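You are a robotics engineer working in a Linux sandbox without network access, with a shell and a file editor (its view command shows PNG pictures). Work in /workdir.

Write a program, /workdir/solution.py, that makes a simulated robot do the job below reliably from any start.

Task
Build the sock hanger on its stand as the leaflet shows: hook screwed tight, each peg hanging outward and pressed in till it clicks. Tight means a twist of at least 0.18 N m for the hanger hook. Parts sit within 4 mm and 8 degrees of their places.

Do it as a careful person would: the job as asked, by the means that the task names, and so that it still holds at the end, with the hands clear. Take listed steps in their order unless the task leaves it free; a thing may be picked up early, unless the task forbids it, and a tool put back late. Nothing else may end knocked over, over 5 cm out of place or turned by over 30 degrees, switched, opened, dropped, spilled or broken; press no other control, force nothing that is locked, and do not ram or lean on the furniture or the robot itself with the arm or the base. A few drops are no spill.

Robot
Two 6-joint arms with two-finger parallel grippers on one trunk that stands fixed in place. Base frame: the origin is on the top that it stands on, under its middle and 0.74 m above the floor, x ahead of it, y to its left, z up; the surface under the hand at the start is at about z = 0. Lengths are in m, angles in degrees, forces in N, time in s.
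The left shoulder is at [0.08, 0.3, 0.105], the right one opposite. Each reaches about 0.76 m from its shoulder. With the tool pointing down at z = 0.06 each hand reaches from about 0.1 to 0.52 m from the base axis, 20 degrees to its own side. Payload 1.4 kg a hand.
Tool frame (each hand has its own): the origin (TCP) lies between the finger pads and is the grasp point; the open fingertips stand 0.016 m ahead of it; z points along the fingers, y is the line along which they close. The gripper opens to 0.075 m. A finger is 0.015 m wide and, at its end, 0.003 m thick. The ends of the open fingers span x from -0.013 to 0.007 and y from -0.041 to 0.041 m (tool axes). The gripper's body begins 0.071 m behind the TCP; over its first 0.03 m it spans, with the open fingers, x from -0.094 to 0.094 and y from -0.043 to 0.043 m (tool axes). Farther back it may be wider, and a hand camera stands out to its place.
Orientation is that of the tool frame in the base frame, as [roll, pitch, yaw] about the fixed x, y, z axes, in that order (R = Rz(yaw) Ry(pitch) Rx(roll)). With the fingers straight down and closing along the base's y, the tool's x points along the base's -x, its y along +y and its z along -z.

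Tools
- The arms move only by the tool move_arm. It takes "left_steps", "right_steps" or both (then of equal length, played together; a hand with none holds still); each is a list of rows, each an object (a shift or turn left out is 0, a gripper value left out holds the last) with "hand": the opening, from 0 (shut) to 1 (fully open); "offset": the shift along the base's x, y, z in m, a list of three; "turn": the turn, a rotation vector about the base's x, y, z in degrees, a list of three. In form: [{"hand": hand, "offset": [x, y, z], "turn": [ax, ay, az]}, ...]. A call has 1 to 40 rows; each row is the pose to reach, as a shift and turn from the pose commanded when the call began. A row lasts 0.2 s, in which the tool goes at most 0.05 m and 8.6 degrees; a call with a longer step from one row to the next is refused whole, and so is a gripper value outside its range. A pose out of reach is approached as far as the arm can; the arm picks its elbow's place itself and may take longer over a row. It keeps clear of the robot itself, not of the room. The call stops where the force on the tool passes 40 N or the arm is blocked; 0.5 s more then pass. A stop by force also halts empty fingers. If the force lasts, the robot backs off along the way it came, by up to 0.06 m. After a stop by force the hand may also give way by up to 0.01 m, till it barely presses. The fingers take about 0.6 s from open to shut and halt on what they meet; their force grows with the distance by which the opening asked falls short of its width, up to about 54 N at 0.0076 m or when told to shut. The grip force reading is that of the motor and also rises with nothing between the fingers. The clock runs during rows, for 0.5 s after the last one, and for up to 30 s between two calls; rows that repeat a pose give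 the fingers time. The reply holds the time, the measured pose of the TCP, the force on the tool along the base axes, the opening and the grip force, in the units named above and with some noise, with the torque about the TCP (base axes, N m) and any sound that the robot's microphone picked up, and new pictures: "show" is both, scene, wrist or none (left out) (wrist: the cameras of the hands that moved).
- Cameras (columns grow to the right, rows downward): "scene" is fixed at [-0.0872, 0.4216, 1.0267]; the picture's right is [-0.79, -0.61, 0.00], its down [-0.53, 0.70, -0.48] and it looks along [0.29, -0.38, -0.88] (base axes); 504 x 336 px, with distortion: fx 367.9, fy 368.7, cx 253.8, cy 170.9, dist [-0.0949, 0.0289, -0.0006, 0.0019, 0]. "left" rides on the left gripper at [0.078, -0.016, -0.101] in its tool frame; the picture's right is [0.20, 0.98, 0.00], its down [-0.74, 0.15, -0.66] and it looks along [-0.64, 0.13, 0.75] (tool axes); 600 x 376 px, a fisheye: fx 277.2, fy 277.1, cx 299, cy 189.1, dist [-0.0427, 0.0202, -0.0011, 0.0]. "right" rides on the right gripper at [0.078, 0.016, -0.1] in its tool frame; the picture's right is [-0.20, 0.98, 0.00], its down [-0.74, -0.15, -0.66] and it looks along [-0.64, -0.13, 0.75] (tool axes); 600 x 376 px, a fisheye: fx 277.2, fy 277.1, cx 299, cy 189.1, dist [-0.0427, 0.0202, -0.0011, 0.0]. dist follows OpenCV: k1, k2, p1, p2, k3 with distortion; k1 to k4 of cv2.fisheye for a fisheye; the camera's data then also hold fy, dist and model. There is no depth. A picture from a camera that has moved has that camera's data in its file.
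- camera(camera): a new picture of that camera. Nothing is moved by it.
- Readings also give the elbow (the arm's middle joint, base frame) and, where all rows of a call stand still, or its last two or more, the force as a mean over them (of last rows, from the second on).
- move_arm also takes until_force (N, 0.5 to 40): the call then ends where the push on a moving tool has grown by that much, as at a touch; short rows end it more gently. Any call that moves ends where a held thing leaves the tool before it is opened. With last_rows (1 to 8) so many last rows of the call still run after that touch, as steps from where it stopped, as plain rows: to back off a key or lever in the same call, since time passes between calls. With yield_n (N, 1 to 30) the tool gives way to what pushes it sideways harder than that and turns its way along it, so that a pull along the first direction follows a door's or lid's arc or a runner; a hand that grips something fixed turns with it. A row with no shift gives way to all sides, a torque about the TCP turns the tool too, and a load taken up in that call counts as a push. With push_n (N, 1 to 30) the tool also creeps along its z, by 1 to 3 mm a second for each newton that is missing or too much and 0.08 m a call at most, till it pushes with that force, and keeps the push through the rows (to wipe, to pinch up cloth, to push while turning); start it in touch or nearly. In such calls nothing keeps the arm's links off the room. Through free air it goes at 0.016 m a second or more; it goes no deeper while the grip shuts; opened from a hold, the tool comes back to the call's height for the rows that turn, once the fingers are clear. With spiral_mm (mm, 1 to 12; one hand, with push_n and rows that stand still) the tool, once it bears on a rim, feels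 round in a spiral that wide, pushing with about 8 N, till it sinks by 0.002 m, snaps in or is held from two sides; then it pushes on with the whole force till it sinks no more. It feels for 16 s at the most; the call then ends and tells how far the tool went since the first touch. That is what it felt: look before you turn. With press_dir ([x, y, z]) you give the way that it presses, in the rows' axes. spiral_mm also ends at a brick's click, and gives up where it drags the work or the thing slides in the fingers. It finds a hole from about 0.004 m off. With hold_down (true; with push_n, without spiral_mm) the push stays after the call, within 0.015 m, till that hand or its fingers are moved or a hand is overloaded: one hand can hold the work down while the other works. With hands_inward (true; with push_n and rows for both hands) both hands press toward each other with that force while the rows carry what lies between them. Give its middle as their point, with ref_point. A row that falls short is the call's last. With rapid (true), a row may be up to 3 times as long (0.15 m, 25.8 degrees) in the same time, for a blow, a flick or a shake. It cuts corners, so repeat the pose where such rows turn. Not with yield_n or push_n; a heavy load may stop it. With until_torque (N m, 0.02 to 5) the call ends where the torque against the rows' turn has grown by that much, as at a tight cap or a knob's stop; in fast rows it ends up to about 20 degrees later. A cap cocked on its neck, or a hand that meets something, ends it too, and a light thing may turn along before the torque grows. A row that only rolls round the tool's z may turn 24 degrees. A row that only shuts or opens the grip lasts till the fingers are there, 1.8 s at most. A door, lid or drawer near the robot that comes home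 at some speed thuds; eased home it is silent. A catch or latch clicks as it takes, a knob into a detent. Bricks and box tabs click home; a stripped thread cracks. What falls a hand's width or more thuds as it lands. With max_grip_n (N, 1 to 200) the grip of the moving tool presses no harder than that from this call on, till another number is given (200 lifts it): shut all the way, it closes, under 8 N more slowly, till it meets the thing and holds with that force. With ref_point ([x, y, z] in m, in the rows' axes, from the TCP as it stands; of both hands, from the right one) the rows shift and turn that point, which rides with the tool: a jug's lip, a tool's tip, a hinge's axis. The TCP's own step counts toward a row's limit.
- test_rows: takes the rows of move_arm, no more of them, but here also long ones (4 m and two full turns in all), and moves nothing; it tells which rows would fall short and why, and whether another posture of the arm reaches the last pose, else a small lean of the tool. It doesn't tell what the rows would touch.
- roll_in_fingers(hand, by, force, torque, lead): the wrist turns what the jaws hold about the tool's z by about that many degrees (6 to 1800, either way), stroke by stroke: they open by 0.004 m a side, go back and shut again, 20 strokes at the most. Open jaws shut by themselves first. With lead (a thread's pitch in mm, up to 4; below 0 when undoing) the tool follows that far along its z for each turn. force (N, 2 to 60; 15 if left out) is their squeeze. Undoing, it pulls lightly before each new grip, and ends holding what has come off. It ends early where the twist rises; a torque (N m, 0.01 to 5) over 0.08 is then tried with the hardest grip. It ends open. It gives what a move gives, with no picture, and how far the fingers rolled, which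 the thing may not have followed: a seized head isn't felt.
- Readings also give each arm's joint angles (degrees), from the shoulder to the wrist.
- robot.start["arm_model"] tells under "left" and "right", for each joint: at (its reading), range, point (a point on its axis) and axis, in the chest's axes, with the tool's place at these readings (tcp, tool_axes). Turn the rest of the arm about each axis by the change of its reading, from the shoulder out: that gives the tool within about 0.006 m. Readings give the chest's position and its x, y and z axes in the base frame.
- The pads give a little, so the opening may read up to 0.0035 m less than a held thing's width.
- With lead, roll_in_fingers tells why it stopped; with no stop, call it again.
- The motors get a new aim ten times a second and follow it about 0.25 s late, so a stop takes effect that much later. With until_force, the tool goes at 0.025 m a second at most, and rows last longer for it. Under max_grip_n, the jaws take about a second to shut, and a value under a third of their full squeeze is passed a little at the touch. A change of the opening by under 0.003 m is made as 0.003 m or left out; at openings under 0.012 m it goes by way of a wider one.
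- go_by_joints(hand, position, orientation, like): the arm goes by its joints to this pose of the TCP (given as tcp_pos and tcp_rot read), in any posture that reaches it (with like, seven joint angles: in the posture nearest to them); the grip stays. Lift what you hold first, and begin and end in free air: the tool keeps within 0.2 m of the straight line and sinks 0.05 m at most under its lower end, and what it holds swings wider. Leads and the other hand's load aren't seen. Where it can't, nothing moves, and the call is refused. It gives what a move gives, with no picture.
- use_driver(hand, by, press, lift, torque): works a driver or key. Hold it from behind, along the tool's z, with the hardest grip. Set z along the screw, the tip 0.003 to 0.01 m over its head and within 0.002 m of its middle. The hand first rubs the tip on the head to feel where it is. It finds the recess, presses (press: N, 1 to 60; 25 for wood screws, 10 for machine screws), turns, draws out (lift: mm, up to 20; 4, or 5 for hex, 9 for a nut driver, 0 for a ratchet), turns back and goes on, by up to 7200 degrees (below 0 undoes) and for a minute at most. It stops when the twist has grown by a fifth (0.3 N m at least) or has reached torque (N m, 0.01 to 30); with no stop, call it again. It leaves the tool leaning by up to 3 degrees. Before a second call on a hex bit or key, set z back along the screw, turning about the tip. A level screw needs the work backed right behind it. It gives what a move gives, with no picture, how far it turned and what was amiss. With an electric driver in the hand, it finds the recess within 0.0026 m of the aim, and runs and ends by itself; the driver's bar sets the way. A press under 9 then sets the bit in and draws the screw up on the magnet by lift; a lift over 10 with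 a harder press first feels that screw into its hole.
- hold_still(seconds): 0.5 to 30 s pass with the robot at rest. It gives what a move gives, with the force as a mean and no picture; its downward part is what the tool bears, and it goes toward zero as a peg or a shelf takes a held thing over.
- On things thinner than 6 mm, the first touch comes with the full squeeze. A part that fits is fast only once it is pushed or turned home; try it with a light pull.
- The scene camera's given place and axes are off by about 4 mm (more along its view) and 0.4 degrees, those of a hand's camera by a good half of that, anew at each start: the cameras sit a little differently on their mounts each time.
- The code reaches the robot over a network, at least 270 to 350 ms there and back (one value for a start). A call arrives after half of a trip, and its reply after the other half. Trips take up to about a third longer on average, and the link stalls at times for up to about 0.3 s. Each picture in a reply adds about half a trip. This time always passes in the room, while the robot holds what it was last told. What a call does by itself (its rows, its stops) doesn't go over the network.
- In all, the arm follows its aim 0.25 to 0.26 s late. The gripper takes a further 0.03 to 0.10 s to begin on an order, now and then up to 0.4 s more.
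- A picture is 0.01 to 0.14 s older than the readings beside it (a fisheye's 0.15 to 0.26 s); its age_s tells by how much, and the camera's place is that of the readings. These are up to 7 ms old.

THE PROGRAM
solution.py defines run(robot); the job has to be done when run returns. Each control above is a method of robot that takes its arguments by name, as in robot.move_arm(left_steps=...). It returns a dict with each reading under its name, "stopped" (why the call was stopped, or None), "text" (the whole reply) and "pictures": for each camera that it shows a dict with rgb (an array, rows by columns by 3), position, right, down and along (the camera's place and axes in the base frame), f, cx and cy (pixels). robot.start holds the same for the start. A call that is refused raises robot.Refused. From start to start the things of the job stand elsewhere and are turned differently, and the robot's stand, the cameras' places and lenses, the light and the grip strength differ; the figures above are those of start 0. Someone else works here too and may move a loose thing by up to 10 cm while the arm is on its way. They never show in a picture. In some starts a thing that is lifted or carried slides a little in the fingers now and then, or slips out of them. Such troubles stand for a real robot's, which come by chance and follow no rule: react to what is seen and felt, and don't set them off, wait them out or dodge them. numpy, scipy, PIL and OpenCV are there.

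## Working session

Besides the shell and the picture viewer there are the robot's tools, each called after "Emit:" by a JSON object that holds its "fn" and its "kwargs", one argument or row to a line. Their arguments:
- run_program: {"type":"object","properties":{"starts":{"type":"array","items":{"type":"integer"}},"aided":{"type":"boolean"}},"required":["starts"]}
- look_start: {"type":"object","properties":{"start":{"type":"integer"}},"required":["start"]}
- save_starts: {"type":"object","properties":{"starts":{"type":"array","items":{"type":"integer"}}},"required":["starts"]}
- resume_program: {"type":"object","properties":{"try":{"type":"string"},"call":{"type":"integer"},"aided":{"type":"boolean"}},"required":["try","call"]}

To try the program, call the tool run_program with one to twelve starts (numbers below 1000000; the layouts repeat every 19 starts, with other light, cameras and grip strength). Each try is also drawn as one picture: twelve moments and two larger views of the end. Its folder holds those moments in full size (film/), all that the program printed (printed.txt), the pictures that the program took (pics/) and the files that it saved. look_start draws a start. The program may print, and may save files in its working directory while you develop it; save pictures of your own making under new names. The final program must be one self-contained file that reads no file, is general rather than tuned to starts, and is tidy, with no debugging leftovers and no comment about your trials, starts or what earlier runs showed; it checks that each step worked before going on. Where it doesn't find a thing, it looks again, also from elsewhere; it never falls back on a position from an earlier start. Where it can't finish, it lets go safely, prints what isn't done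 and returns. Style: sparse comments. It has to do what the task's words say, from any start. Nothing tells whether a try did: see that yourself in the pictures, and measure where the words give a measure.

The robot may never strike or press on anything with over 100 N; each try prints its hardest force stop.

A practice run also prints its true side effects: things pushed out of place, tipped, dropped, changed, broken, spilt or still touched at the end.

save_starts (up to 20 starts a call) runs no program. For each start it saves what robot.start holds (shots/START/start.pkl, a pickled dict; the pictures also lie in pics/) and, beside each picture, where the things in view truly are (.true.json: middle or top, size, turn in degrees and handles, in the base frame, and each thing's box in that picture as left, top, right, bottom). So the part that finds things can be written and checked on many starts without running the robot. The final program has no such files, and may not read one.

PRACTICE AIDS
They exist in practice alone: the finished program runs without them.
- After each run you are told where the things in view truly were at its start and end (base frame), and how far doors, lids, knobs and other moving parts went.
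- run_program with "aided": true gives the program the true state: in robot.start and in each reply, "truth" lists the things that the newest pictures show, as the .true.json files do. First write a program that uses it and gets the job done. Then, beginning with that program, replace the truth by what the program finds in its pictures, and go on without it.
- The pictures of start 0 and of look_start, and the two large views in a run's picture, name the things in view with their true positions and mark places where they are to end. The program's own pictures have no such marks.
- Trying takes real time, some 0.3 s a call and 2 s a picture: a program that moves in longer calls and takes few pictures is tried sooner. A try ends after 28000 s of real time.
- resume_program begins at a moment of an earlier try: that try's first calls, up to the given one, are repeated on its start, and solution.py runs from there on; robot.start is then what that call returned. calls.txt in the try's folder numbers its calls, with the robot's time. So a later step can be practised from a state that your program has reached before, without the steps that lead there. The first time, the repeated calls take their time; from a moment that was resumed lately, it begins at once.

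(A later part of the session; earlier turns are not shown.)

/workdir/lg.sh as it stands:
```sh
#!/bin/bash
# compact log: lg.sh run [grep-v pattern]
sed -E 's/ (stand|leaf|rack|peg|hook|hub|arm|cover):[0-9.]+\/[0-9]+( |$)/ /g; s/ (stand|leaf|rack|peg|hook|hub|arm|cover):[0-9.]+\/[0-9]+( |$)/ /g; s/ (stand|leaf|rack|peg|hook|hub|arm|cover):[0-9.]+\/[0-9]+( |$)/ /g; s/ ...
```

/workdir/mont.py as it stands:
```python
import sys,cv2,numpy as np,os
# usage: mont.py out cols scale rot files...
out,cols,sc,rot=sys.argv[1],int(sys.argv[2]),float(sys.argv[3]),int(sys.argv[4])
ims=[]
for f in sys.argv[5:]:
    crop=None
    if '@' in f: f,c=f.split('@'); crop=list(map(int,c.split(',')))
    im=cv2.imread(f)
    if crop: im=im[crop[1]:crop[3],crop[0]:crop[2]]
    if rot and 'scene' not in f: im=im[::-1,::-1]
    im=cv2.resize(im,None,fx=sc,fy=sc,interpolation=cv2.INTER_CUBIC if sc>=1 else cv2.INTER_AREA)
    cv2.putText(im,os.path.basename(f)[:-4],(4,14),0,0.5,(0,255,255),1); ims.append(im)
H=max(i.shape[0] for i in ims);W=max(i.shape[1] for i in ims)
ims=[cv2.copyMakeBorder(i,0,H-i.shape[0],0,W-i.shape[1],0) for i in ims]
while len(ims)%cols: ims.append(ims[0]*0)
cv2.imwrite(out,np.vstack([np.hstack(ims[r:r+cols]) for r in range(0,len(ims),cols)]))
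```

```bash
cd /workdir; ./lg.sh 015_start20 | grep -v "head pan" | awk '/CHECKPOINT screwed/{f=1} f' | head -100 | grep -v hanger | cut -c1-150
```

```text
[257] CHECKPOINT screwed real 1502s sim 711.5
[257] PLAN peg [ 285.6 -217.3 41.9] right [3, 0, 2]/180/25 slot 2 
[258] look right eye [-0.3 -0.3 0.3 -0.2 -0.1 -0. ] peg:0.72/283 0.5s
[260] look right eye [ 0.1 -0.4 0.2 -0.1 -0.1 0.1] peg:0.78/300 0.5s
[264] look right eye [ 0.2 0.4 -0.1 -0.1 0. 0. ] arm:0.81/183 *peg:0.64/245[ 0.1 -0.1 -0.4 -0.4 -0.3 -0.1] 0.5s
[264] part off [ 1.5 0.5 23.3 -0.9 0.5 0.3] tip 23.3 F [-1.1 -1.5 -1.5] M [0.03 0.03 0.03] lag [ 0.5 0.3 -0.7]
[265] look right eye [-0. 0. -0.2 0.1 -0. -0. ] arm:0.84/183 *peg:0.67/251[-0.9 -0.9 1.4 1. 0.7 1.8] 0.5s
[265] part off [-1.3 2.4 16. 0.1 -0. -2.2] tip 16.0 F [-0.8 0.4 0.4] M [0. 0.01 0.01] lag [-0.9 -0.8 -1.8]
[267] part off [-0.4 -0.1 12.6 -0. -0.1 0.1] tip 12.6 F [4. 4.4 2.7] M [-0.04 0.12 -0.01] lag [ 0.7 -1.1 1.8]
[268] look right eye [ 0.1 0.1 0.2 -0. 0. 0. ] arm:0.86/183 *peg:0.70/266[-0.2 -0.5 0.2 0.3 0.4 1. ] 0.5s
[268] part off [-0.9 0.4 10.4 -0.2 -0.2 -1.4] tip 10.4 F [1.5 1.3 0.4] M [-0.06 0.06 -0.02] lag [-0.9 -0.8 -0.4]
[269] look right eye [ 0.1 0. -0.1 0.1 0. 0.1] arm:0.87/183 *peg:0.69/277[-0.2 -0.2 0. -0.1 0.7 0.4] 0.5s
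[269] part off [-1. 0.5 10.2 -0.1 0.3 -0.7] tip 10.2 F [3.2 4.9 4.1] M [-0.13 0.04 -0.03] lag [-1.9 -2.3 -1.3]
[269] wiggle
[270] look right eye [-0.1 0.3 -0.1 -0.1 -0.1 -0.1] arm:0.86/183 *peg:0.66/278[-0.2 -0. 0.2 0.1 0.5 0.2] 0.5s
[270] part off [-1.8 0.2 9.9 0. 0.5 0.5] tip 9.9 F [0.9 1.3 1.5] M [-0.03 0. 0.02] lag [-1.9 -0.6 -1.2]
[272] look right eye [-0.1 0.4 -0.1 -0.1 0. -0.1] arm:0.87/183 *peg:0.65/288[ 0.5 0. -0.6 -0. -0.2 0.1] 0.5s
[272] part off [ 0.2 -0.6 21.8 -0.2 0.7 -0.2] tip 21.8 F [-1.7 -0.8 -1.3] M [0.05 0.01 0.01] lag [0. 0. 0.1]
[273] look right eye [-0.1 0.2 0. -0. -0. -0. ] arm:0.85/183 *peg:0.64/290[-0.3 0.1 -0.2 0.1 0.3 0.1] 0.5s
[273] part off [-0.1 -0.1 18.4 0. -0.1 0.3] tip 18.4 F [-0.4 -0.2 1. ] M [-0.04 -0.01 -0.03] lag [-1.1 0.1 -2.8]
[276] part off [-0.5 -0. 13.1 -0.1 -0. -0.1] tip 13.1 F [0.9 0.6 0.4] M [ 0.03 -0.06 0. ] lag [-0.2 0.3 0.7]
[277] look right eye [-0. 0.1 0. 0. -0. -0. ] arm:0.86/179 *peg:0.68/281[-0.2 0.1 -0.2 0. 0.4 -0.3] 0.5s
[277] part off [ 0.4 -0.4 10.1 0.1 -0.1 0.3] tip 10.1 F [1.3 1.2 1.7] M [-0.07 0.01 0. ] lag [-0.4 0.5 -1.1]
[278] look right eye [-0. 0.1 0. -0. -0. -0. ] arm:0.86/176 *peg:0.69/277[-0.2 0. -0.4 -0.1 0.4 -0. ] 0.5s
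[278] part off [ 0.4 -0.5 10. 0.2 0.3 0.5] tip 10.0 F [0. 1.3 1.3] M [-0.04 0.03 -0.01] lag [-1.2 0.5 -2.5]
[278] wiggle
[279] look right eye [-0.1 -0.5 -0.2 0.1 -0. 0.1] arm:0.87/175 *peg:0.67/283[-0.2 0.1 -0.2 0.1 0.3 -0. ] 0.4s
[279] part off [-0.7 0.4 9.9 -0.3 0.8 -0.5] tip 9.9 F [-1.8 -2.3 -0.7] M [ 0.02 -0.04 0.05] lag [-1.9 -0.2 -2.1]
[281] look right eye [ 0.2 -0.2 0.1 0. 0.1 0.1] arm:0.85/175 *peg:0.67/289[-0.1 -0. -0.5 0.1 0.1 0.3] 0.4s
[281] part off [ 0.5 0.7 21.2 -0.4 -0.1 -0.2] tip 21.2 F [-1. -0.1 -2. ] M [ 0.04 -0.01 -0.03] lag [ 0.6 -0.1 0.2]
[282] look right eye [-0.1 -0.1 -0.1 0. -0. 0.1] arm:0.86/175 *peg:0.62/293[ 0.1 0. -0.4 0.2 0.4 0.2] 0.4s
[282] part off [ 0.7 0.7 16.3 -0.4 -0.1 -0.5] tip 16.3 F [-0.2 0.5 0.5] M [-0.01 0.03 -0.02] lag [ 0. -0.8 -0.7]
[287] part off [-0.1 0.2 13.8 -0. 0.1 0.1] tip 13.8 F [ 0.3 1. -2.1] M [ 0.07 -0.07 -0.06] lag [ 0.4 -1.1 1.1]
[288] look right eye [ 0.3 0.5 0.2 -0.1 0.1 -0.1] arm:0.87/175 *peg:0.63/289[ 0.4 0.2 -0.6 0. -0. -0.4] 0.4s
[288] part off [ 0.4 -0.9 10.8 0.1 0.4 0.7] tip 10.8 F [1.3 1.3 1.5] M [-0.08 0.04 0.05] lag [-0.6 0.3 -0.7]
[289] look right eye [-0. 0.1 -0.1 -0. -0. -0. ] arm:0.85/175 *peg:0.66/274[ 0. 0.2 -0.3 0.1 0.3 -0.3] 0.4s
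[289] part off [ 0.5 -1.1 10.6 0.2 0.7 1.1] tip 10.6 F [1. 2.1 3.4] M [-0.13 0.1 0.04] lag [-1. 0.3 -2.4]
[289] wiggle
[290] look right eye [-0.2 0. -0.1 0. -0.1 0. ] arm:0.87/175 *peg:0.68/272[ 0.5 0.1 -0.8 0. -0.1 -0. ] 0.4s
[290] part off [-0.8 -0.7 10.6 -0. 1.6 0.6] tip 10.6 F [-1.4 -0.9 0. ] M [ 0.03 -0.07 -0.01] lag [-2. -0.4 -2.1]
[292] look right eye [-0.1 0. -0. 0. -0. 0. ] arm:0.86/175 *peg:0.69/280[-0.1 -0.1 -0.3 0.1 0.3 0.2] 0.4s
[292] part off [ 1.8 -0.3 21.8 -0. 0.2 -0.2] tip 21.8 F [-1. -0.9 -0.8] M [ 0. -0.01 -0.04] lag [ 1.7 0.5 -0.5]
[293] look right eye [ 0. 0. -0.1 0. 0. 0. ] arm:0.86/175 *peg:0.70/291[ 0.3 0.1 0.3 0.2 -0.3 -0.2] 0.4s
[293] part off [ 1.1 0.1 16.1 0. 1.1 -0.6] tip 16.1 F [-1. -0.9 2.1] M [-0.09 0.06 -0.05] lag [-0. -0.1 -2. ]
[295] part off [-0.5 0. 14.5 0.1 -0.1 -0. ] tip 14.5 F [-1.1 0.1 -1.6] M [0.02 0.01 0. ] lag [ 0.1 0.2 -0.6]
[296] look right eye [ 0. -0.1 0.1 -0. -0. 0. ] arm:0.87/174 *peg:0.66/285[-0.3 0.1 -0.5 0.1 0.4 0. ] 0.4s
[296] part off [-0.4 0.4 11.1 0.3 -0.5 -0.1] tip 11.1 F [-0.3 1.2 1.1] M [-0.03 0.01 -0.02] lag [-0.8 -0.1 -1.3]
[296] wiggle
[297] look right eye [-0.1 -0.3 -0.1 0.1 -0. 0.1] arm:0.85/173 *peg:0.66/292[ 0.3 0. 0. -0. -0.4 -0.2] 0.5s
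[297] part off [-2.2 0.1 10.4 -0.3 0.8 0.5] tip 10.4 F [0.2 0.2 0.2] M [-0.01 0.01 0.01] lag [-2.4 0.1 -1.3]
[298] look right eye [-0.1 -0.1 -0.1 0. -0. 0. ] arm:0.86/173 *peg:0.68/292[-0.1 -0. 0.2 0. 0.2 0. ] 0.4s
[298] part off [-2.3 0.2 10.1 -0.3 0.8 0.4] tip 10.1 F [-0.7 -2.2 0.3] M [-0.01 -0.02 0.04] lag [-2.9 -0.3 -2.5]
[298] wiggle
[299] look right eye [ 0. -0. 0.1 0. 0. -0. ] arm:0.86/174 *peg:0.66/292[-0.1 -0. -0. -0.1 0.1 -0.1] 0.6s
[299] part off [-3. 0.4 9.9 -0.3 0.2 0.2] tip 9.9 F [0.1 1.4 2. ] M [-0.08 0.01 -0.05] lag [-3.5 -0.9 -2.3]
Trying again: the peg does not go in.
[302] look right eye [-0.2 1. 0.4 -0. -0.3 0.1] arm:0.85/176 *peg:0.66/198[ 0.8 -0.1 -1.6 0. -0.9 0.6] 0.4s
[307] look right eye [ 0.2 0.1 0.1 0. 0. -0.1] arm:0.86/176 peg:0.45/192[-1.1 -0.1 0.7 0.3 -0. 1.2] 0.4s
Trying again: the peg is not where it was.
[308] look right eye [-0. 0. -0. -0. 0. 0.] arm:0.85/176 2.4s
[309] look right eye [ 0.3 -0.2 -0.2 0. -0.1 -0.1] hub:0.35/28 peg:0.69/308 0.5s
[311] look right eye [-0.5 0.7 -0.4 -0.2 -0.1 -0.1] arm:0.12/5 0.5s
[312] look right eye [-0. -0. 0.1 0. -0.1 -0.1] arm:0.96/32 peg:0.66/74 0.6s
[324] look right eye [ 0.2 -0.2 -0.5 -0. -0.1 -0. ] arm:0.86/172 0.5s
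[325] look right eye [ 0.1 0.3 -0.1 -0. 0. 0.1] arm:0.83/177 peg:0.65/192 0.4s
[326] look right eye [-0.4 0.1 0.4 -0.1 -0. -0. ] peg:0.69/273 0.3s
[327] look right eye [-0.5 0.3 0.2 0.1 -0.1 -0.1] arm:0.91/47 peg:0.76/316 0.6s
```

```bash
cd /workdir; ./lg.sh 015_start21 | grep -v "head pan" | awk '/CHECKPOINT screwed/{f=1} /\[356\]/{f=0} f' | grep -E "part off|PLAN|wiggle|Trying|released|HOME" | cut -c1-150
```

```text
[249] PLAN peg [269.8 162. 42.5] left [0, 0, 0]/90/25 slot 3 
[256] part off [ 2.6 -0.1 23.1 -1.8 1.4 -1.7] tip 23.1 F [-1. -0.9 0.5] M [-0.02 -0.01 -0.02] lag [ 0.5 -0.7 -0.7]
[257] part off [ 0.4 1.7 15. 0.6 0.4 -0.2] tip 15.0 F [ 1.4 -0.7 0.8] M [-0.01 0.01 0. ] lag [-1.2 -0.7 0.3]
[260] part off [-0.5 0.2 14.4 0.1 -0.1 0.2] tip 14.4 F [ 0.3 -0.7 -0.4] M [ 0.07 -0.04 -0.03] lag [-2.8 0.3 0.2]
[261] part off [-1.1 4. 12.8 0.7 -0. 0.1] tip 12.8 F [ 1.9 -0.7 2.7] M [ 0.04 -0.04 0.05] lag [-6.1 -0.6 -1.9]
[261] wiggle
[262] part off [-1.7 2.9 12.4 1. -0. 0.4] tip 12.4 F [0.4 0.2 1. ] M [ 0.03 -0.04 -0.01] lag [-6.3 0.5 -1.5]
[264] part off [-0.8 -0. 21.2 -0.6 0.1 -0. ] tip 21.2 F [-0.9 0.2 -1.6] M [-0.01 -0.01 0. ] lag [-0.2 0.6 0.4]
[265] part off [-0.5 0.5 14.3 0.6 -0.1 -0. ] tip 14.3 F [ 0.3 -0.2 0.5] M [-0.01 0.03 -0.01] lag [-0.1 0.4 1. ]
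[268] part off [-0.1 0.1 14.3 -0.1 0.2 0.1] tip 14.3 F [-0.3 0.1 -0.3] M [-0.01 -0.03 0.03] lag [-0.6 0.7 0.6]
[269] part off [ 0.9 2.2 12.9 1.9 -0.1 -0. ] tip 12.9 F [ 1. -0.1 2.4] M [ 0.04 0.12 -0.01] lag [-4. -0.5 -1.8]
[269] wiggle
[270] part off [ 1.6 3.5 12.8 1. -0.2 0.3] tip 12.8 F [ 0.8 -0.7 0.9] M [ 0. 0.02 -0.04] lag [-4.9 -0.8 -1.5]
[272] part off [ 0.2 -1.2 21. -1.4 -0.1 -0.2] tip 21.0 F [-0.3 0.2 -1.4] M [-0.01 -0.03 -0.01] lag [0.5 0.5 0.5]
[273] part off [-0.1 0.9 13.6 -0.1 -0. -0.1] tip 13.6 F [ 1.4 -0.7 1. ] M [0.02 0.05 0. ] lag [-0.1 -0.5 1.6]
[278] part off [ 0.1 -0.5 14.2 0.2 0. 0.1] tip 14.2 F [-1.9 2.3 -1.9] M [-0.02 0.01 -0.05] lag [ 0.2 0.3 -0.2]
[279] part off [ 2.6 3.5 12.8 1.6 -0.2 -0.4] tip 12.8 F [0.5 0. 1.4] M [-0.03 0.03 -0.04] lag [-4.2 -1.9 -2.3]
[279] wiggle
[280] part off [ 1.8 3.8 12.5 1.6 -0.4 0.1] tip 12.5 F [ 0. -0.5 2.3] M [0.07 0.04 0.01] lag [-4.2 -1.9 -1.7]
[282] part off [-0.2 -0.3 20.9 -1.5 0.1 -0.1] tip 20.9 F [-0.4 -0.1 -1.7] M [0.02 0.01 0.04] lag [0.3 0.4 1. ]
[283] part off [-0.9 -0. 13.6 -0. 0. 0.3] tip 13.6 F [ 0.3 -0.5 -0.1] M [ 0.01 0.01 -0.01] lag [0.5 0.6 1. ]
[284] part off [-0.3 -0.1 13.7 -0. 0. 0.2] tip 13.7 F [-0.2 0.5 -0.5] M [ 0.02 0.02 -0.03] lag [0.5 0.8 1. ]
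[285] part off [ 1. 2.7 13. 1.4 -0.2 -0.2] tip 13.0 F [ 1.9 -0.1 1.6] M [ 0. 0.08 -0.03] lag [-3.1 -1. -1.6]
[285] wiggle
[286] part off [ 1.1 2.9 13. 0.7 -0.1 -0.2] tip 13.0 F [ 1.3 -1.1 1.7] M [0.06 0.01 0.03] lag [-3.9 -0.4 -1.1]
Trying again: the peg does not go in.
[294] released peg [481.8 130. 52.2] yaw -179.5 tilt 0.2
[294] PLAN peg [357.9 117.7 43. ] left [17, 0, 2]/180/25 slot 0 
Trying again: the peg is not where it was.
[298] PLAN peg [313.2 137.9 42. ] left [3, 0, 2]/180/25 slot 0 
[305] part off [ 2.6 -2.9 23.9 -0.2 2.7 -0.5] tip 23.9 F [-0.2 1.3 1. ] M [0.02 0.01 0.02] lag [ 0. 1.1 -1.5]
[306] part off [-0. 0.3 16.3 0.1 0.5 -0. ] tip 16.3 F [-0.4 0.4 1.1] M [-0.01 -0.01 0.01] lag [-0.8 0.2 -1.2]
[306] part off [-0. 0.3 16.3 0.1 0.5 -0. ] tip 16.3 F [-0.4 0.4 1.1] M [-0.01 -0.01 0.01] lag [-0.8 0.2 -1.2]
[307] part off [-0.4 -0.7 7.4 0.5 -1. 1.8] tip 7.4 F [-0.3 0. 0.3] M [ 0.02 0.01 -0.03] lag [ 0.7 0.3 -0.8]
[308] part off [-0.9 -2.2 5.5 -0.1 -1.1 3. ] tip 5.5 F [-2.5 -2.3 -2.2] M [0.09 0. 0.07] lag [ 0.5 1. -0.5]
[309] part off [-0.9 -2.8 5.3 -0.4 -0.2 -1.1] tip 5.3 F [-0.3 0.9 0.7] M [-0.01 0.01 -0.06] lag [-1.5 2.1 -0.5]
[310] part off [-0.6 -2.9 4. -0.2 -0.2 -0.6] tip 4.0 F [0.2 1. 0.7] M [ 0. -0.03 0.02] lag [-1.2 2.2 -1.3]
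[311] part off [-1.2 -3.2 1.2 -0.9 1.1 -0.2] tip 1.2 F [1. 1.1 2.3] M [-0.01 -0.01 0. ] lag [-1.8 2.4 -2.1]
[312] part off [ 0.4 -2.9 3.7 -0.7 -0.2 -0.7] tip 3.7 F [0.2 0.8 0.7] M [-0.07 -0.02 0. ] lag [-1.7 3.1 -2.1]
[312] wiggle
[313] part off [ 0. -3.4 1.8 -0.4 1. 0.5] tip 1.8 F [-0.8 0.2 3.3] M [-0.01 0.12 0.02] lag [-1.7 2.9 -5.1]
[316] released peg [288.1 353.6 106.7] yaw 139.1 tilt 1.7
[316] HOME? peg 0 [ 0.5 -0.8 3.4 -1.4 1. 0.5] True
[316] PLAN peg [469.9 129.8 33.7] left [17, 0, 2]/180/25 slot 1 
[325] part off [ 2. -0.8 21.6 0.2 1.7 1.4] tip 21.6 F [0.1 0.2 1.3] M [ 0.01 0.05 -0.04] lag [-0.4 -0.4 0.1]
[326] part off [-0.2 0.2 14.7 0.3 0.2 -0.2] tip 14.7 F [0.2 0.3 0.5] M [ 0.01 -0.02 0.02] lag [-0.1 0.6 -0. ]
[326] part off [-0.2 0.2 14.7 0.3 0.2 -0.2] tip 14.7 F [0.2 0.3 0.5] M [ 0.01 -0.02 0.02] lag [-0.1 0.6 -0. ]
[327] part off [-2.2 -0.3 4.2 0.3 -1.3 -0.3] tip 4.2 F [-0.7 -0.9 0. ] M [ 0. 0.02 -0.01] lag [-0. 0.2 -0.7]
[328] part off [-1.5 -0.1 -0.1 -0.2 3.7 -0.2] tip -0.1 F [0.8 0.4 1.8] M [-0.04 0.03 -0.05] lag [-1.6 0.3 -0.2]
[329] part off [-0.1 0.1 -1.6 -0.5 4.7 0.6] tip -1.6 F [-2.3 -0.3 -0.6] M [ 0.06 -0.1 0.04] lag [-1.8 0.3 0.6]
[332] released peg [257.5 268.5 103. ] yaw -175.2 tilt 3.1
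[332] HOME? peg 1 [-0.8 0.1 -0.7 -1.3 2.8 2.1] True
[332] PLAN peg [401. 89.1 42.2] left [0, 0, 0]/90/25 slot 2 
[340] part off [ 0.8 2.2 20.5 -1. -1.8 -0. ] tip 20.5 F [-0.2 -0.8 0.1] M [-0.02 -0.02 0. ] lag [-0.7 -0.3 0.1]
[341] part off [-0.9 -1.2 14. -0.6 -0.6 -0.6] tip 14.0 F [0.5 0. 0.5] M [ 0.01 0.01 -0.01] lag [0.7 0.3 0.5]
[344] part off [ 0.2 0.1 13.9 -0.1 -0. 0.1] tip 13.9 F [-0.1 0.1 -1. ] M [-0.03 -0.02 0. ] lag [ 0.1 -0.6 0.2]
[345] part off [ 0.5 -0.5 6.2 0.4 -0.1 -0.7] tip 6.2 F [-0.5 -0.5 0.8] M [0.01 0.05 0.02] lag [-0.5 -0.2 0.2]
[346] part off [-0. -0.5 2.8 0.2 -0.3 -0.2] tip 2.8 F [ 0. -0.8 0.7] M [ 0.01 0.1 -0.03] lag [ 0.1 -0.3 -1.4]
[347] part off [-0.1 -0.3 2.4 0.4 -0.3 -0.9] tip 2.4 F [ 0.5 -1.1 3.1] M [0.06 0.08 0.05] lag [-1.7 -0.2 -2.8]
[347] wiggle
[348] part off [-0.2 -0.4 2.4 1. 0.1 -0.6] tip 2.4 F [0.2 0.1 2. ] M [0.08 0.08 0. ] lag [-2.3 -0.3 -2.1]
[351] released peg [296.5 182.6 106.7] yaw -129.5 tilt 0.2
[351] HOME? peg 2 [-0.3 -0.4 2.7 -0. -0.2 0.3] True
[351] PLAN peg [354.1 114.7 33.7] left [0, 0, 0]/270/25 slot 6 
Trying again: the peg is not where it was.
```

```bash
cd /workdir; R=runs/015_start20/ov; python3 mont.py v/a.png 3 1 0 $R/0265_right.jpg@300,200,900,700 $R/0269_right.jpg@300,200,900,700 $R/0279_right.jpg@300,200,900,700 $R/0299_right.jpg@300,200,900,700 $R/0302_right.jpg@300,200,900,700 $R/0307_right.jpg@300,200,900,700; R=runs/015_start21/ov; python3 mont.py v/b.png 3 1 0 $R/0257_left.jpg@300,200,900,700 $R/0261_left.jpg@300,200,900,700 $R/0306_left.jpg@300,200,900,700 $R/0311_left.jpg@300,200,900,700 $R/0329_left.jpg@300,200,900,700 $R/0346_left.jpg@300,200,900,700
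```

```text
(no output)
```

View /workdir/v/a.png

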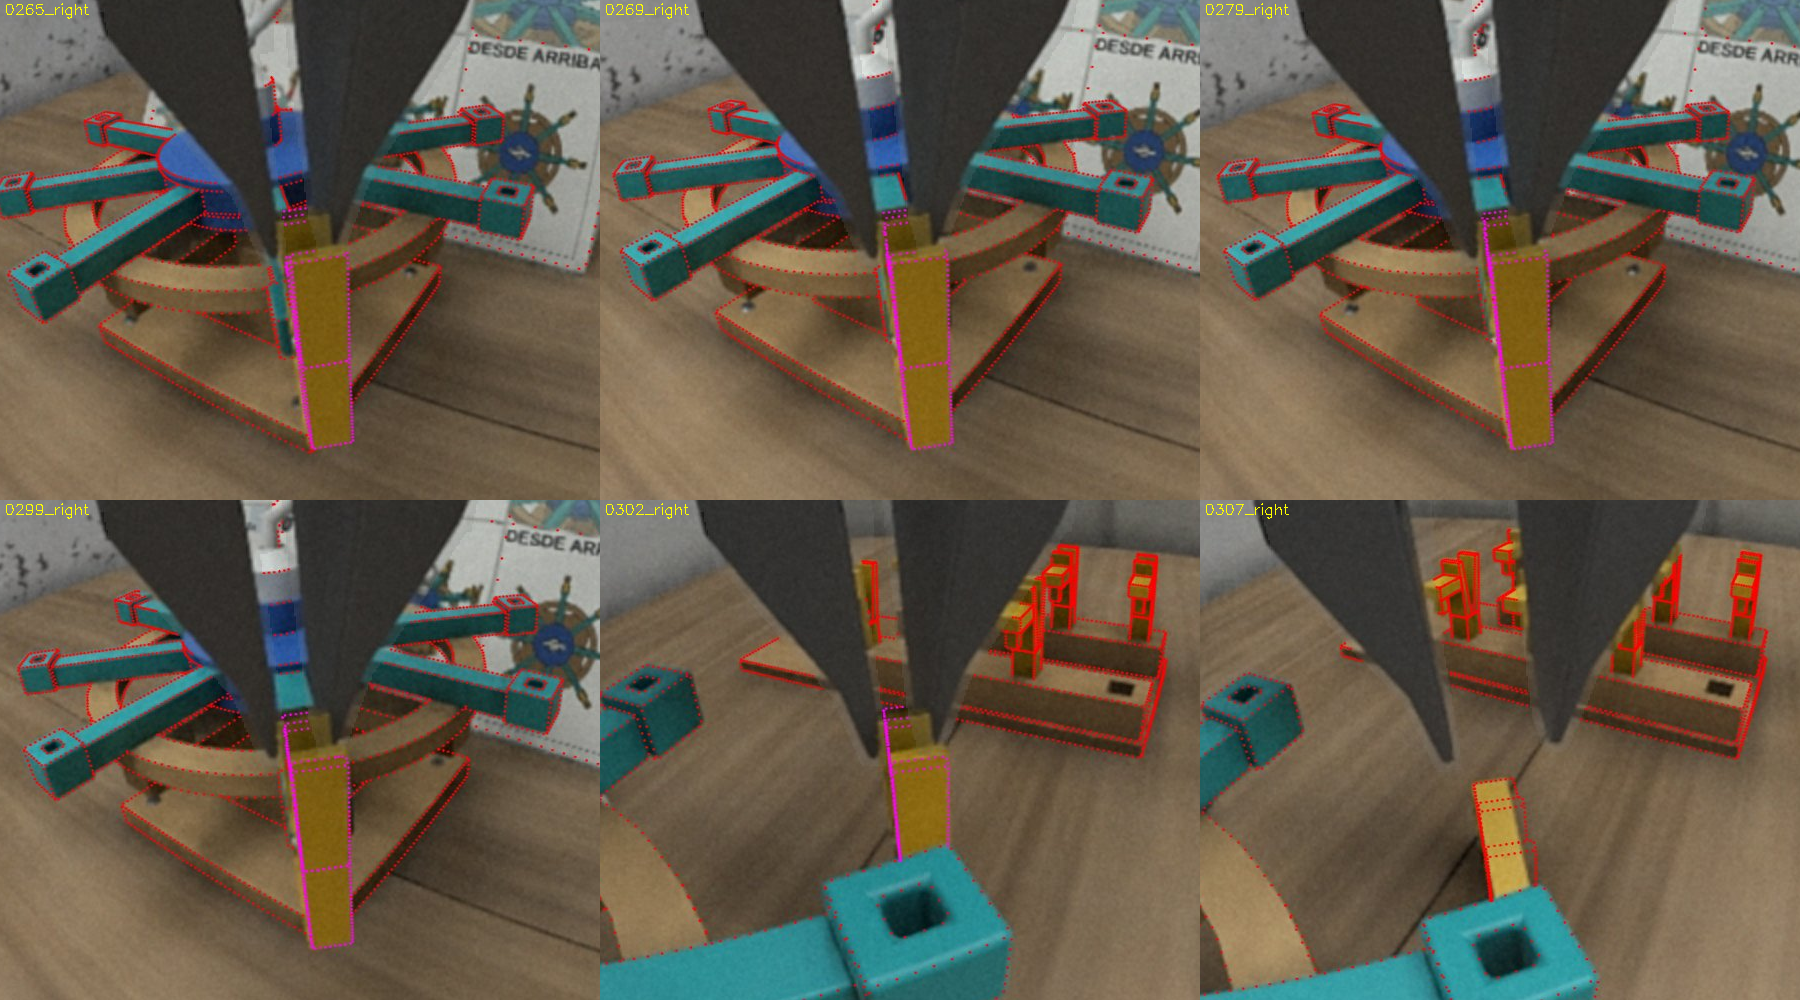

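View /workdir/v/b.png

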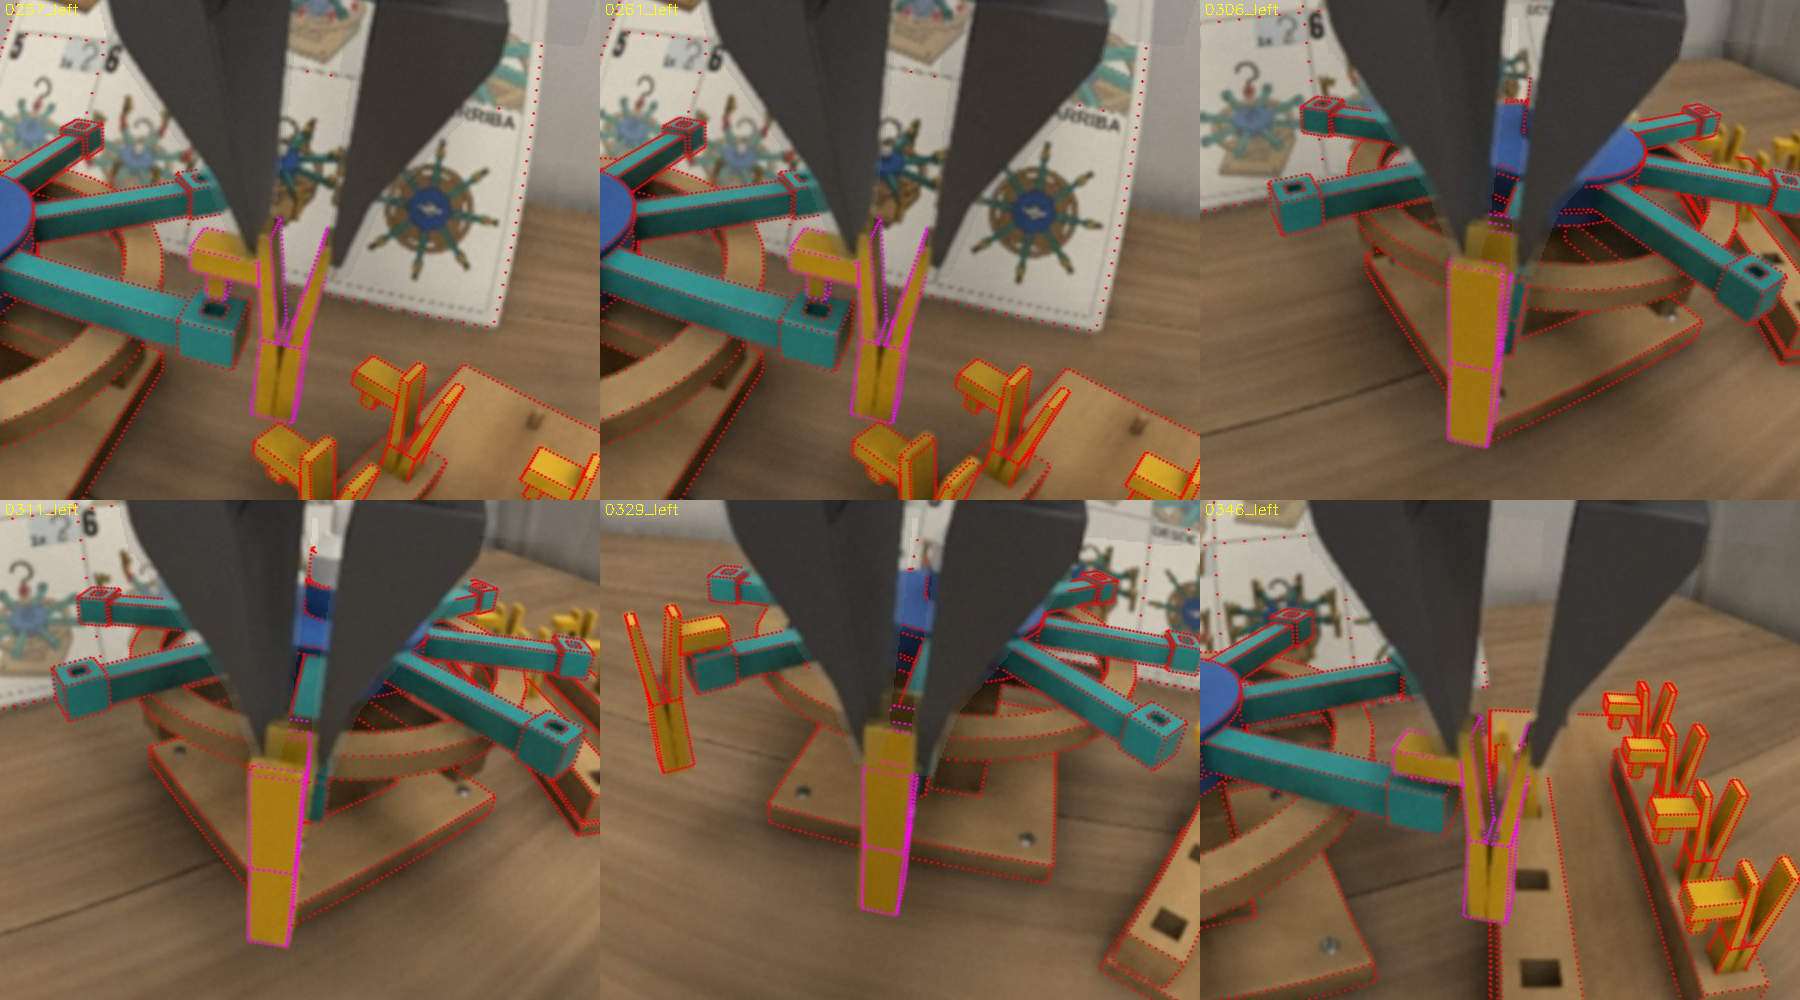

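```bash
cd /workdir; ./lg.sh 015_start21 | awk '/CHECKPOINT peg/{f=1} /STRIP/{f=0} f' | grep -v "look " | sed -E 's/dq \[[^]]*\]//' | cut -c1-190;  grep -E "push|holder|above" runs/015_start21/printed.txt | sed -E 's/.*\] F/F/' | tr '\n' ';' | sed 's/  */ /g' | cut -c1-2500
```

```text
[399] CHECKPOINT peg real 2432s sim 1141.4
[399] PRESS left {0: '[0, 0, 0]/240/10', 1: '[0, 0, 0]/180/20'} hold [ 11.1 -40.3 117.7] 106 70
[401] hanger 0.54/280 [-0.9 -0.4 -0. -0.2 -0.1 0.2]
[403] holder true [387.7 234.7 118.3] lag [3.5 2.1 9. ] [ 1.7 -1.5 0.3]  F [4.3 2.9 1.9] M [-0.02 0.01 -0.01]
[404] hanger 0.73/1203 [ 1.2 0.5 -0. 0.2 -0.2 -0.2]
[404] PEG 0 [0, 0, 0]/240/10 [-0.3 1. 3.5 -0.8 0.4 -1.1]
[406] above true [287.3 352.6 134.7] lag [-0.2 0.7 1.5] [-0. -0.4 0.3]  F [-0.1 0.5 1.3] M [-0.01 0.05 0. ]
[407] push 2 miss [0.1 0.1 0.4] true [287.3 352.4 131. ] lag [-0.1 0.6 3.7] [-0. -0.6 0. ]  F [-1.5 0.2 1.7] M [-0.04 0.04 -0.02]
[408] push 5 miss [-0.1 0.5 0.2] true [287. 352.8 130.8] lag [-0.3 1.1 6.4] [-0. -0.8 0.1]  F [2. 1. 5.3] M [-0.06 0.14 -0.01]
[409] push 8 miss [ 0.1 0.4 -0.1] true [287.2 352.7 130.4] lag [-0. 0.8 9. ] [ 0. -0.9 -0.1]  F [1.3 0.1 7.3] M [0.01 0.14 0.04]
[410] push 11 miss [-0.1 0.1 -0.4] true [287.1 352.5 130.2] lag [-0.1 0.3 11.7] [ 0.5 -1.5 -0.1]  F [ 1.1 1.9 10.7] M [-0.1 0.2 -0.07
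[411] push 14 miss [-0.1 0. -0.6] true [287.1 352.4 129.9] lag [-0. 0.3 14.3] [ 0.5 -1.6 -0.1]  F [-0.8 1. 11.2] M [-0.11 0.17 -0.01
[412] push 18 miss [-0.3 0.1 -1.1] true [286.9 352.4 129.4] lag [-0.2 0.5 17.7] [ 0.6 -2.1 -0.1]  F [ 0.1 0.2 13.8] M [-0.1 0.21 0. 
[413] push 22 miss [-0.2 0.2 -1.4] true [287. 352.6 129.2] lag [ 0. 0.3 21.4] [ 0.7 -2.2 -0.2]  F [-0.3 0.1 17.1] M [-0.1 0.23 0. ]
[414] move_arm stopped: None ['heard: snap']
[414] push 26 miss [-0.3 0.5 -2.5] true [286.9 352.9 128. ] lag [-0. 0.7 24.2] [ 0.9 -2.5 -0.2]  F [-2.3 1. 18.4] M [-0.16 0.29 0. ]
[415] push 30 miss [-0.5 0.9 -3.1] true [286.7 353.2 127.4] lag [-0.2 1.2 27.6] [ 1.1 -3.1 -0.2]  F [-1.9 -1. 20.9] M [-0.16 0.3 0.0
[416] hanger 0.75/1128 [ 0.4 -0.1 -0. -0. -0.4 -0.2]
[416] pressed [ 0.2 0.8 2. 0. 1.2 -1.6]
[417] hanger 0.77/1181 [-0.1 0. 0.1 0.1 0.3 -0. ]
[417] after [ 0.2 1. 2.6 -0.1 0.3 -1.3]
[417] holder true [386.7 234.7 118.2] lag [2.5 2.1 9. ] [ 1.7 -1.4 0.4]  F [2.1 1.9 1.6] M [ 0.04 -0.02 0.01]
[418] hanger 0.69/850 [-0.1 0.1 0. 0.1 0.1 0. ]
[418] PEG 1 [0, 0, 0]/180/20 [-0.3 -0.4 2.6 -0.1 1.1 -1.3]
[420] above true [256.4 264.7 134.7] lag [-0.3 -1. 0.2] [-0.3 0.1 -0.2]  F [0. 0.1 1.5] M [-0.03 0.07 -0.04]
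[421] push 2 miss [ 0.3 -0.2 1. ] true [256.3 264.9 132. ] lag [ 0. -0.8 3.4] [-0.5 -0.4 -0.2]  F [-0.5 -0.9 2.9] M [0.01 0.03 0.05
[422] push 5 miss [ 0.1 -0.4 0.6] true [256.1 264.7 131.6] lag [-0.1 -1.2 6. ] [-0.5 -0.7 -0.3]  F [0.2 0.2 4.6] M [ 0.04 0.12 -0.05
[423] push 8 miss [ 0.1 -0.2 0.1] true [256.1 264.9 131.1] lag [-0. -0.6 8.6] [-0.6 -1.1 -0.2]  F [1. 0.1 9.2] M [ 0.02 0.16 -0.01]
[424] push 11 miss [-0. -0.2 -0.1] true [256. 264.9 130.8] lag [-0.2 -0.7 11.3] [-0.6 -1.5 -0.3]  F [-1.6 0.8 9.7] M [0.06 0.21 0.0
[425] push 14 miss [-0.1 -0.4 -0.5] true [255.9 264.7 130.4] lag [-0.2 -0.7 14. ] [-0.7 -2. -0.2]  F [-2.2 0.3 13.5] M [0.05 0.25 0
[426] push 18 miss [-0.1 -0.2 -1.1] true [255.9 265. 129.9] lag [-0.1 -0.4 17.5] [-0.7 -2.2 -0.1]  F [-3.3 -0.3 14.8] M [0.08 0.26 
[427] push 22 miss [-0.4 -0.2 -3. ] true [255.6 265. 128. ] lag [-0.3 -0.3 19.6] [-0.8 -2.5 -0.2]  F [-3.4 0.3 17.2] M [0.07 0.25 0.
[428] move_arm stopped: None ['heard: snap']
[428] push 26 miss [-0.8 -0.9 -3.9] true [255.2 264.3 127.1] lag [-0.7 -1. 22.7] [-0.8 -2.7 -0.3]  F [-5. 0. 19.2] M [ 0.11 0.29 -0
[429] push 30 miss [-0.9 -0.6 -4.3] true [255.1 264.6 126.7] lag [-0.7 -0.4 26.4] [-0.9 -3.3 -0.2]  F [-5.9 0.9 22.1] M [0.09 0.31 0.
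[430] hanger 0.00/0 [-2.4 0.4 -0.3 -0.1 -0.2 0.2]
[430] pressed [ 0.6 -0.3 2.5 -0.2 1.9 0.1]
[431] hanger 0.69/810 [ 0.5 -0. 0.1 0. 0.1 -0.1]
[431] after [ 0.4 -1.3 2.3 -0.3 1.2 1.4]
[431] holder true [386.2 234.5 118.4] lag [2. 1.9 9.2] [ 1.7 -1.4 0.5]  F [1.6 2.4 1.6] M [ 0. -0.02 0. ]
[433] PRESS right {2: '[0, 0, 0]/180/40'} hold [-27. 26.4 121.2] -44 50
[435] hanger 0.66/1237 [-0.4 -0.3 -0.1 0.1 -0.1 -0.1]
[437] holder true [353.3 299. 121.3] lag [5.3 0.6 7.6] [ 0.2 -2.1 -0.2]  F [ 0.4 -0.5 3.1] M [0.06 0.06 0.04]
[438] hanger 0.66/1291 [ 0.3 0.1 -0. -0.1 0.1 -0.2]
[438] PEG 2 [0, 0, 0]/180/40 [-1. 1.3 2.1 0.1 0.8 -1.7]
[440] above true [293.5 178.2 133.1] lag [0.2 0.1 0.2] [0.3 0.2 0.2]  F [-0.6 -2.3 -0.8] M [ 0.01 -0.03 0.01]
[441] push 2 miss [-0.2 0.5 1.7] true [293.2 179. 132.2] lag [0. 0.7 4.3] [ 0.2 -0.1 0.1]  F [-0.4 -1.3 1.3] M [-0.06 0.06 0.02]
[442] push 5 miss [0.2 0.3 1.3] true [293.6 178.9 131.8] lag [0.5 0.4 7. ] [ 0.3 -0.2 0.1]  F [1.3 2.4 4.1] M [-0.07 0.05 0. ]
[443] push 8 miss [-0.1 0.4 0.9] true [293.3 178.9 131.4] lag [0.2 0.5 9.7] [ 0.6 -0.4 0.1]  F [1.3 1.1 4.2] M [-0.06 0.08 0.03]
[444] push 11 miss [0.1 0.3 0.2] true [293.5 178.9 130.7] lag [ 0.2 0.5 11.4] [ 0.8 -0.4 0. ]  F [1.5 2.1 5.1] M [-0.05 0.09 0.04]
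[445] push 14 miss [-0.2 0.4 0.1] true [293.3 178.9 130.7] lag [-0.1 0.5 14.3] [ 1.1 -0.8 -0. ]  F [0.7 0.7 6. ] M [-0.11 0.06 0. ]
[446] push 18 miss [ 0.1 0.4 -0.1] true [293.6 178.9 130.4] lag [ 0.3 0.4 17.9] [ 1.4 -0.9 -0.1]  F [1.2 0.2 5.9] M [-0.07 0.06 0. ]
[447] push 22 miss [ 0.2 0.6 -0.3] true [293.6 179.1 130.2] lag [ 0.6 0.5 21.6] [ 1.5 -1. -0.1]  F [0. 0.8 7.5] M [-0.1 0.08 0. ]
[448] push 26 miss [ 0.6 1. -0.2] true [294. 179.6 130.3] lag [ 0.8 1.1 25.6] [ 1.8 -1.3 -0.1]  F [0. 1.3 9.4] M [-0.05 0.09 -0.01]
[449] push 30 miss [ 0.9 1. -0.6] true [294.4 179.5 130. ] lag [ 1.2 1. 29.1] [ 2.4 -1.5 -0.1]  F [-0.2 -1.5 7.5] M [-0.09 0.05 -0.01
[450] hanger 0.70/1158 [-0.1 0.4 -0.1 -0.1 0. -0. ]
[450] pressed [-2.5 3.5 0.7 -0.5 0. -4.9]
[451] hanger 0.72/1293 [-0.1 -0.1 0. 0. 0. -0. ]
[451] after [-2.4 2.7 0.9 -0.1 0.1 -3.1]
[451] holder true [353.2 298.7 121.3] lag [5.2 0.3 7.6] [ 0.1 -2.1 -0.3]  F [-0.1 0.9 1.8] M [0.06 0.08 0.04]
[453] CHECKPOINT pressed real 2875s sim 1256.4
[456] hanger 0.72/990 [-0.1 0.1 0. -0. -0.1 -0.4]
F [4.3 2.9 1.9] M [-0.02 0.01 -0.01];F [-0.1 0.5 1.3] M [-0.01 0.05 0. ];F [-1.5 0.2 1.7] M [-0.04 0.04 -0.02];F [2. 1. 5.3] M [-0.06 0.14 -0.01];F [1.3 0.1 7.3] M [0.01 0.14 0.04];F [ 1.1 1.9 10.7] M [-0.1 0.2 -0.07];F [-0.8 1. 11.2] M [-0.11 0.17 -0.01];F [ 0.1 0.2 13.8] M [-0.1 0.21 0. ];F [-0.3 0.1 17.1] M [-0.1 0.23 0. ];F [-2.3 1. 18.4] M [-0.16 0.29 0. ];F [-1.9 -1. 20.9] M [-0.16 0.3 0.05];F [2.1 1.9 1.6] M [ 0.04 -0.02 0.01];F [0. 0.1 1.5] M [-0.03 0.07 -0.04];F [-0.5 -0.9 2.9] M [0.01 0.03 0.05];F [0.2 0.2 4.6] M [ 0.04 0.12 -0.05];F [1. 0.1 9.2] M [ 0.02 0.16 -0.01];F [-1.6 0.8 9.7] M [0.06 0.21 0.04];F [-2.2 0.3 13.5] M [0.05 0.25 0.01];F [-3.3 -0.3 14.8] M [0.08 0.26 0.02];F [-3.4 0.3 17.2] M [0.07 0.25 0.01];F [-5. 0. 19.2] M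 [ 0.11 0.29 -0.01];F [-5.9 0.9 22.1] M [0.09 0.31 0.06];F [1.6 2.4 1.6] M [ 0. -0.02 0. ];F [ 0.4 -0.5 3.1] M [0.06 0.06 0.04];F [-0.6 -2.3 -0.8] M [ 0.01 -0.03 0.01];F [-0.4 -1.3 1.3] M [-0.06 0.06 0.02];F [1.3 2.4 4.1] M [-0.07 0.05 0. ];F [1.3 1.1 4.2] M [-0.06 0.08 0.03];F [1.5 2.1 5.1] M [-0.05 0.09 0.04];F [0.7 0.7 6. ] M [-0.11 0.06 0. ];F [1.2 0.2 5.9] M [-0.07 0.06 0. ];F [0. 0.8 7.5] M [-0.1 0.08 0. ];F [0. 1.3 9.4] M [-0.05 0.09 -0.01];F [-0.2 -1.5 7.5] M [-0.09 0.05 -0.01];F [-0.1 0.9 1.8] M [0.06 0.08 0.04];
```

```bash
cd /workdir; R=runs/015_start20/ov; Q=runs/015_start21/ov; python3 mont.py v/a.png 5 2 0 $R/0260_right.jpg@520,360,700,700 $R/0264_right.jpg@520,360,700,700 $R/0265_right.jpg@520,360,700,700 $Q/0305_left.jpg@490,360,670,700 $Q/0325_left.jpg@490,360,670,700 $R/0268_right.jpg@520,360,700,700 $R/0288_right.jpg@520,360,700,700 $Q/0256_left.jpg@470,360,650,700 $Q/0344_left.jpg@470,360,650,700 $Q/0341_left.jpg@470,360,650,700; ls $Q | sed -n '200,260p' | grep jpg | tr '\n' ' '
```

```text
0250_left.jpg 0252_left.jpg 0256_left.jpg 0257_left.jpg 0261_left.jpg 0262_left.jpg 0264_left.jpg 0265_left.jpg 0269_left.jpg 0270_left.jpg 0272_left.jpg 0273_left.jpg 0279_left.jpg 0280_left.jpg 0282_left.jpg 0283_left.jpg 0285_left.jpg 0286_left.jpg 0289_left.jpg 0294_left.jpg 0295_left.jpg 0297_left.jpg 0298_left.jpg 0299_left.jpg 0301_left.jpg 0305_left.jpg 0306_left.jpg 0307_left.jpg 0308_left.jpg 0309_left.jpg 0310_left.jpg [ WARN:0@0.050] global loadsave.cpp:275 findDecoder imread_('runs/015_start21/ov/0344_left.jpg'): can't open/read file: check file path/integrity
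Traceback (most recent call last):
  File "/workdir/mont.py", line 9, in <module>
    if crop: im=im[crop[1]:crop[3],crop[0]:crop[2]]
                ~~^^^^^^^^^^^^^^^^^^^^^^^^^^^^^^^^^
TypeError: 'NoneType' object is not subscriptable
```

View /workdir/v/a.png

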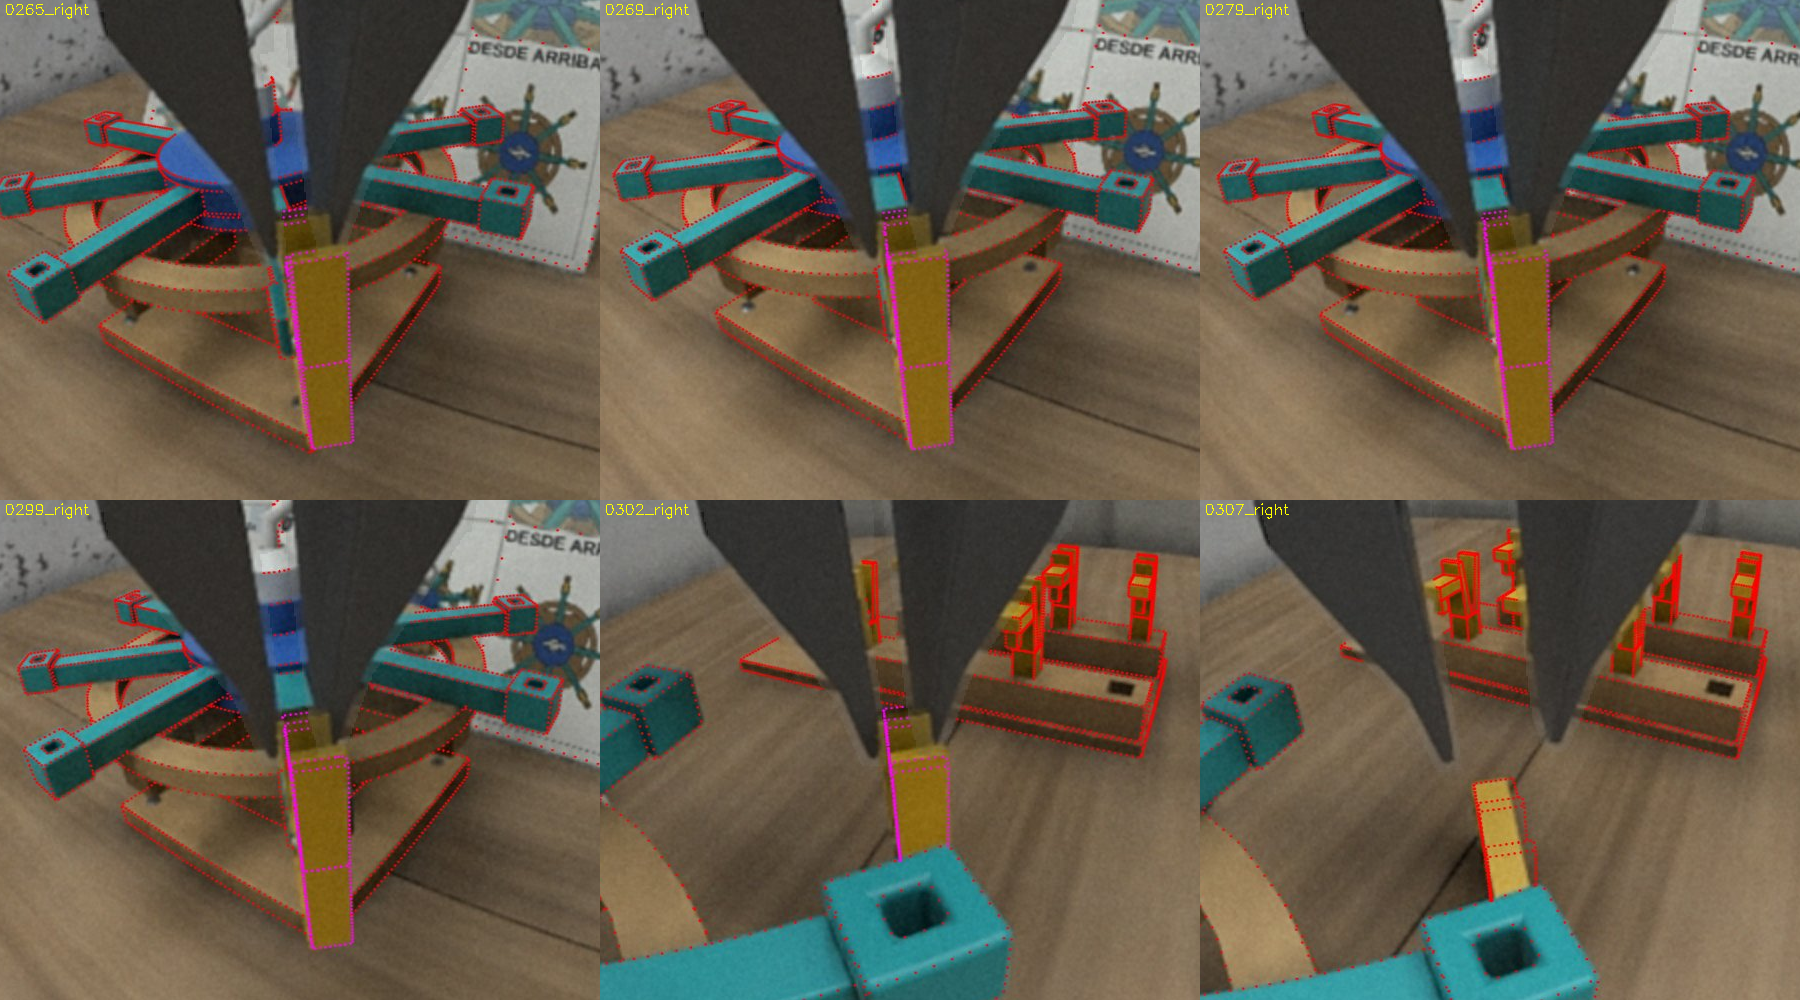

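```bash
cd /workdir; R=runs/015_start20/ov; Q=runs/015_start21/ov; python3 mont.py v/a.png 5 1.8 0 $R/0260_right.jpg@520,380,700,690 $R/0264_right.jpg@520,380,700,690 $R/0265_right.jpg@520,380,700,690 $Q/0305_left.jpg@490,380,670,690 $Q/0325_left.jpg@490,380,670,690 $R/0268_right.jpg@520,380,700,690 $R/0288_right.jpg@520,380,700,690 $Q/0256_left.jpg@470,380,650,690 $Q/0340_left.jpg@470,380,650,690 $Q/0341_left.jpg@470,380,650,690
```

```text
(no output)
```

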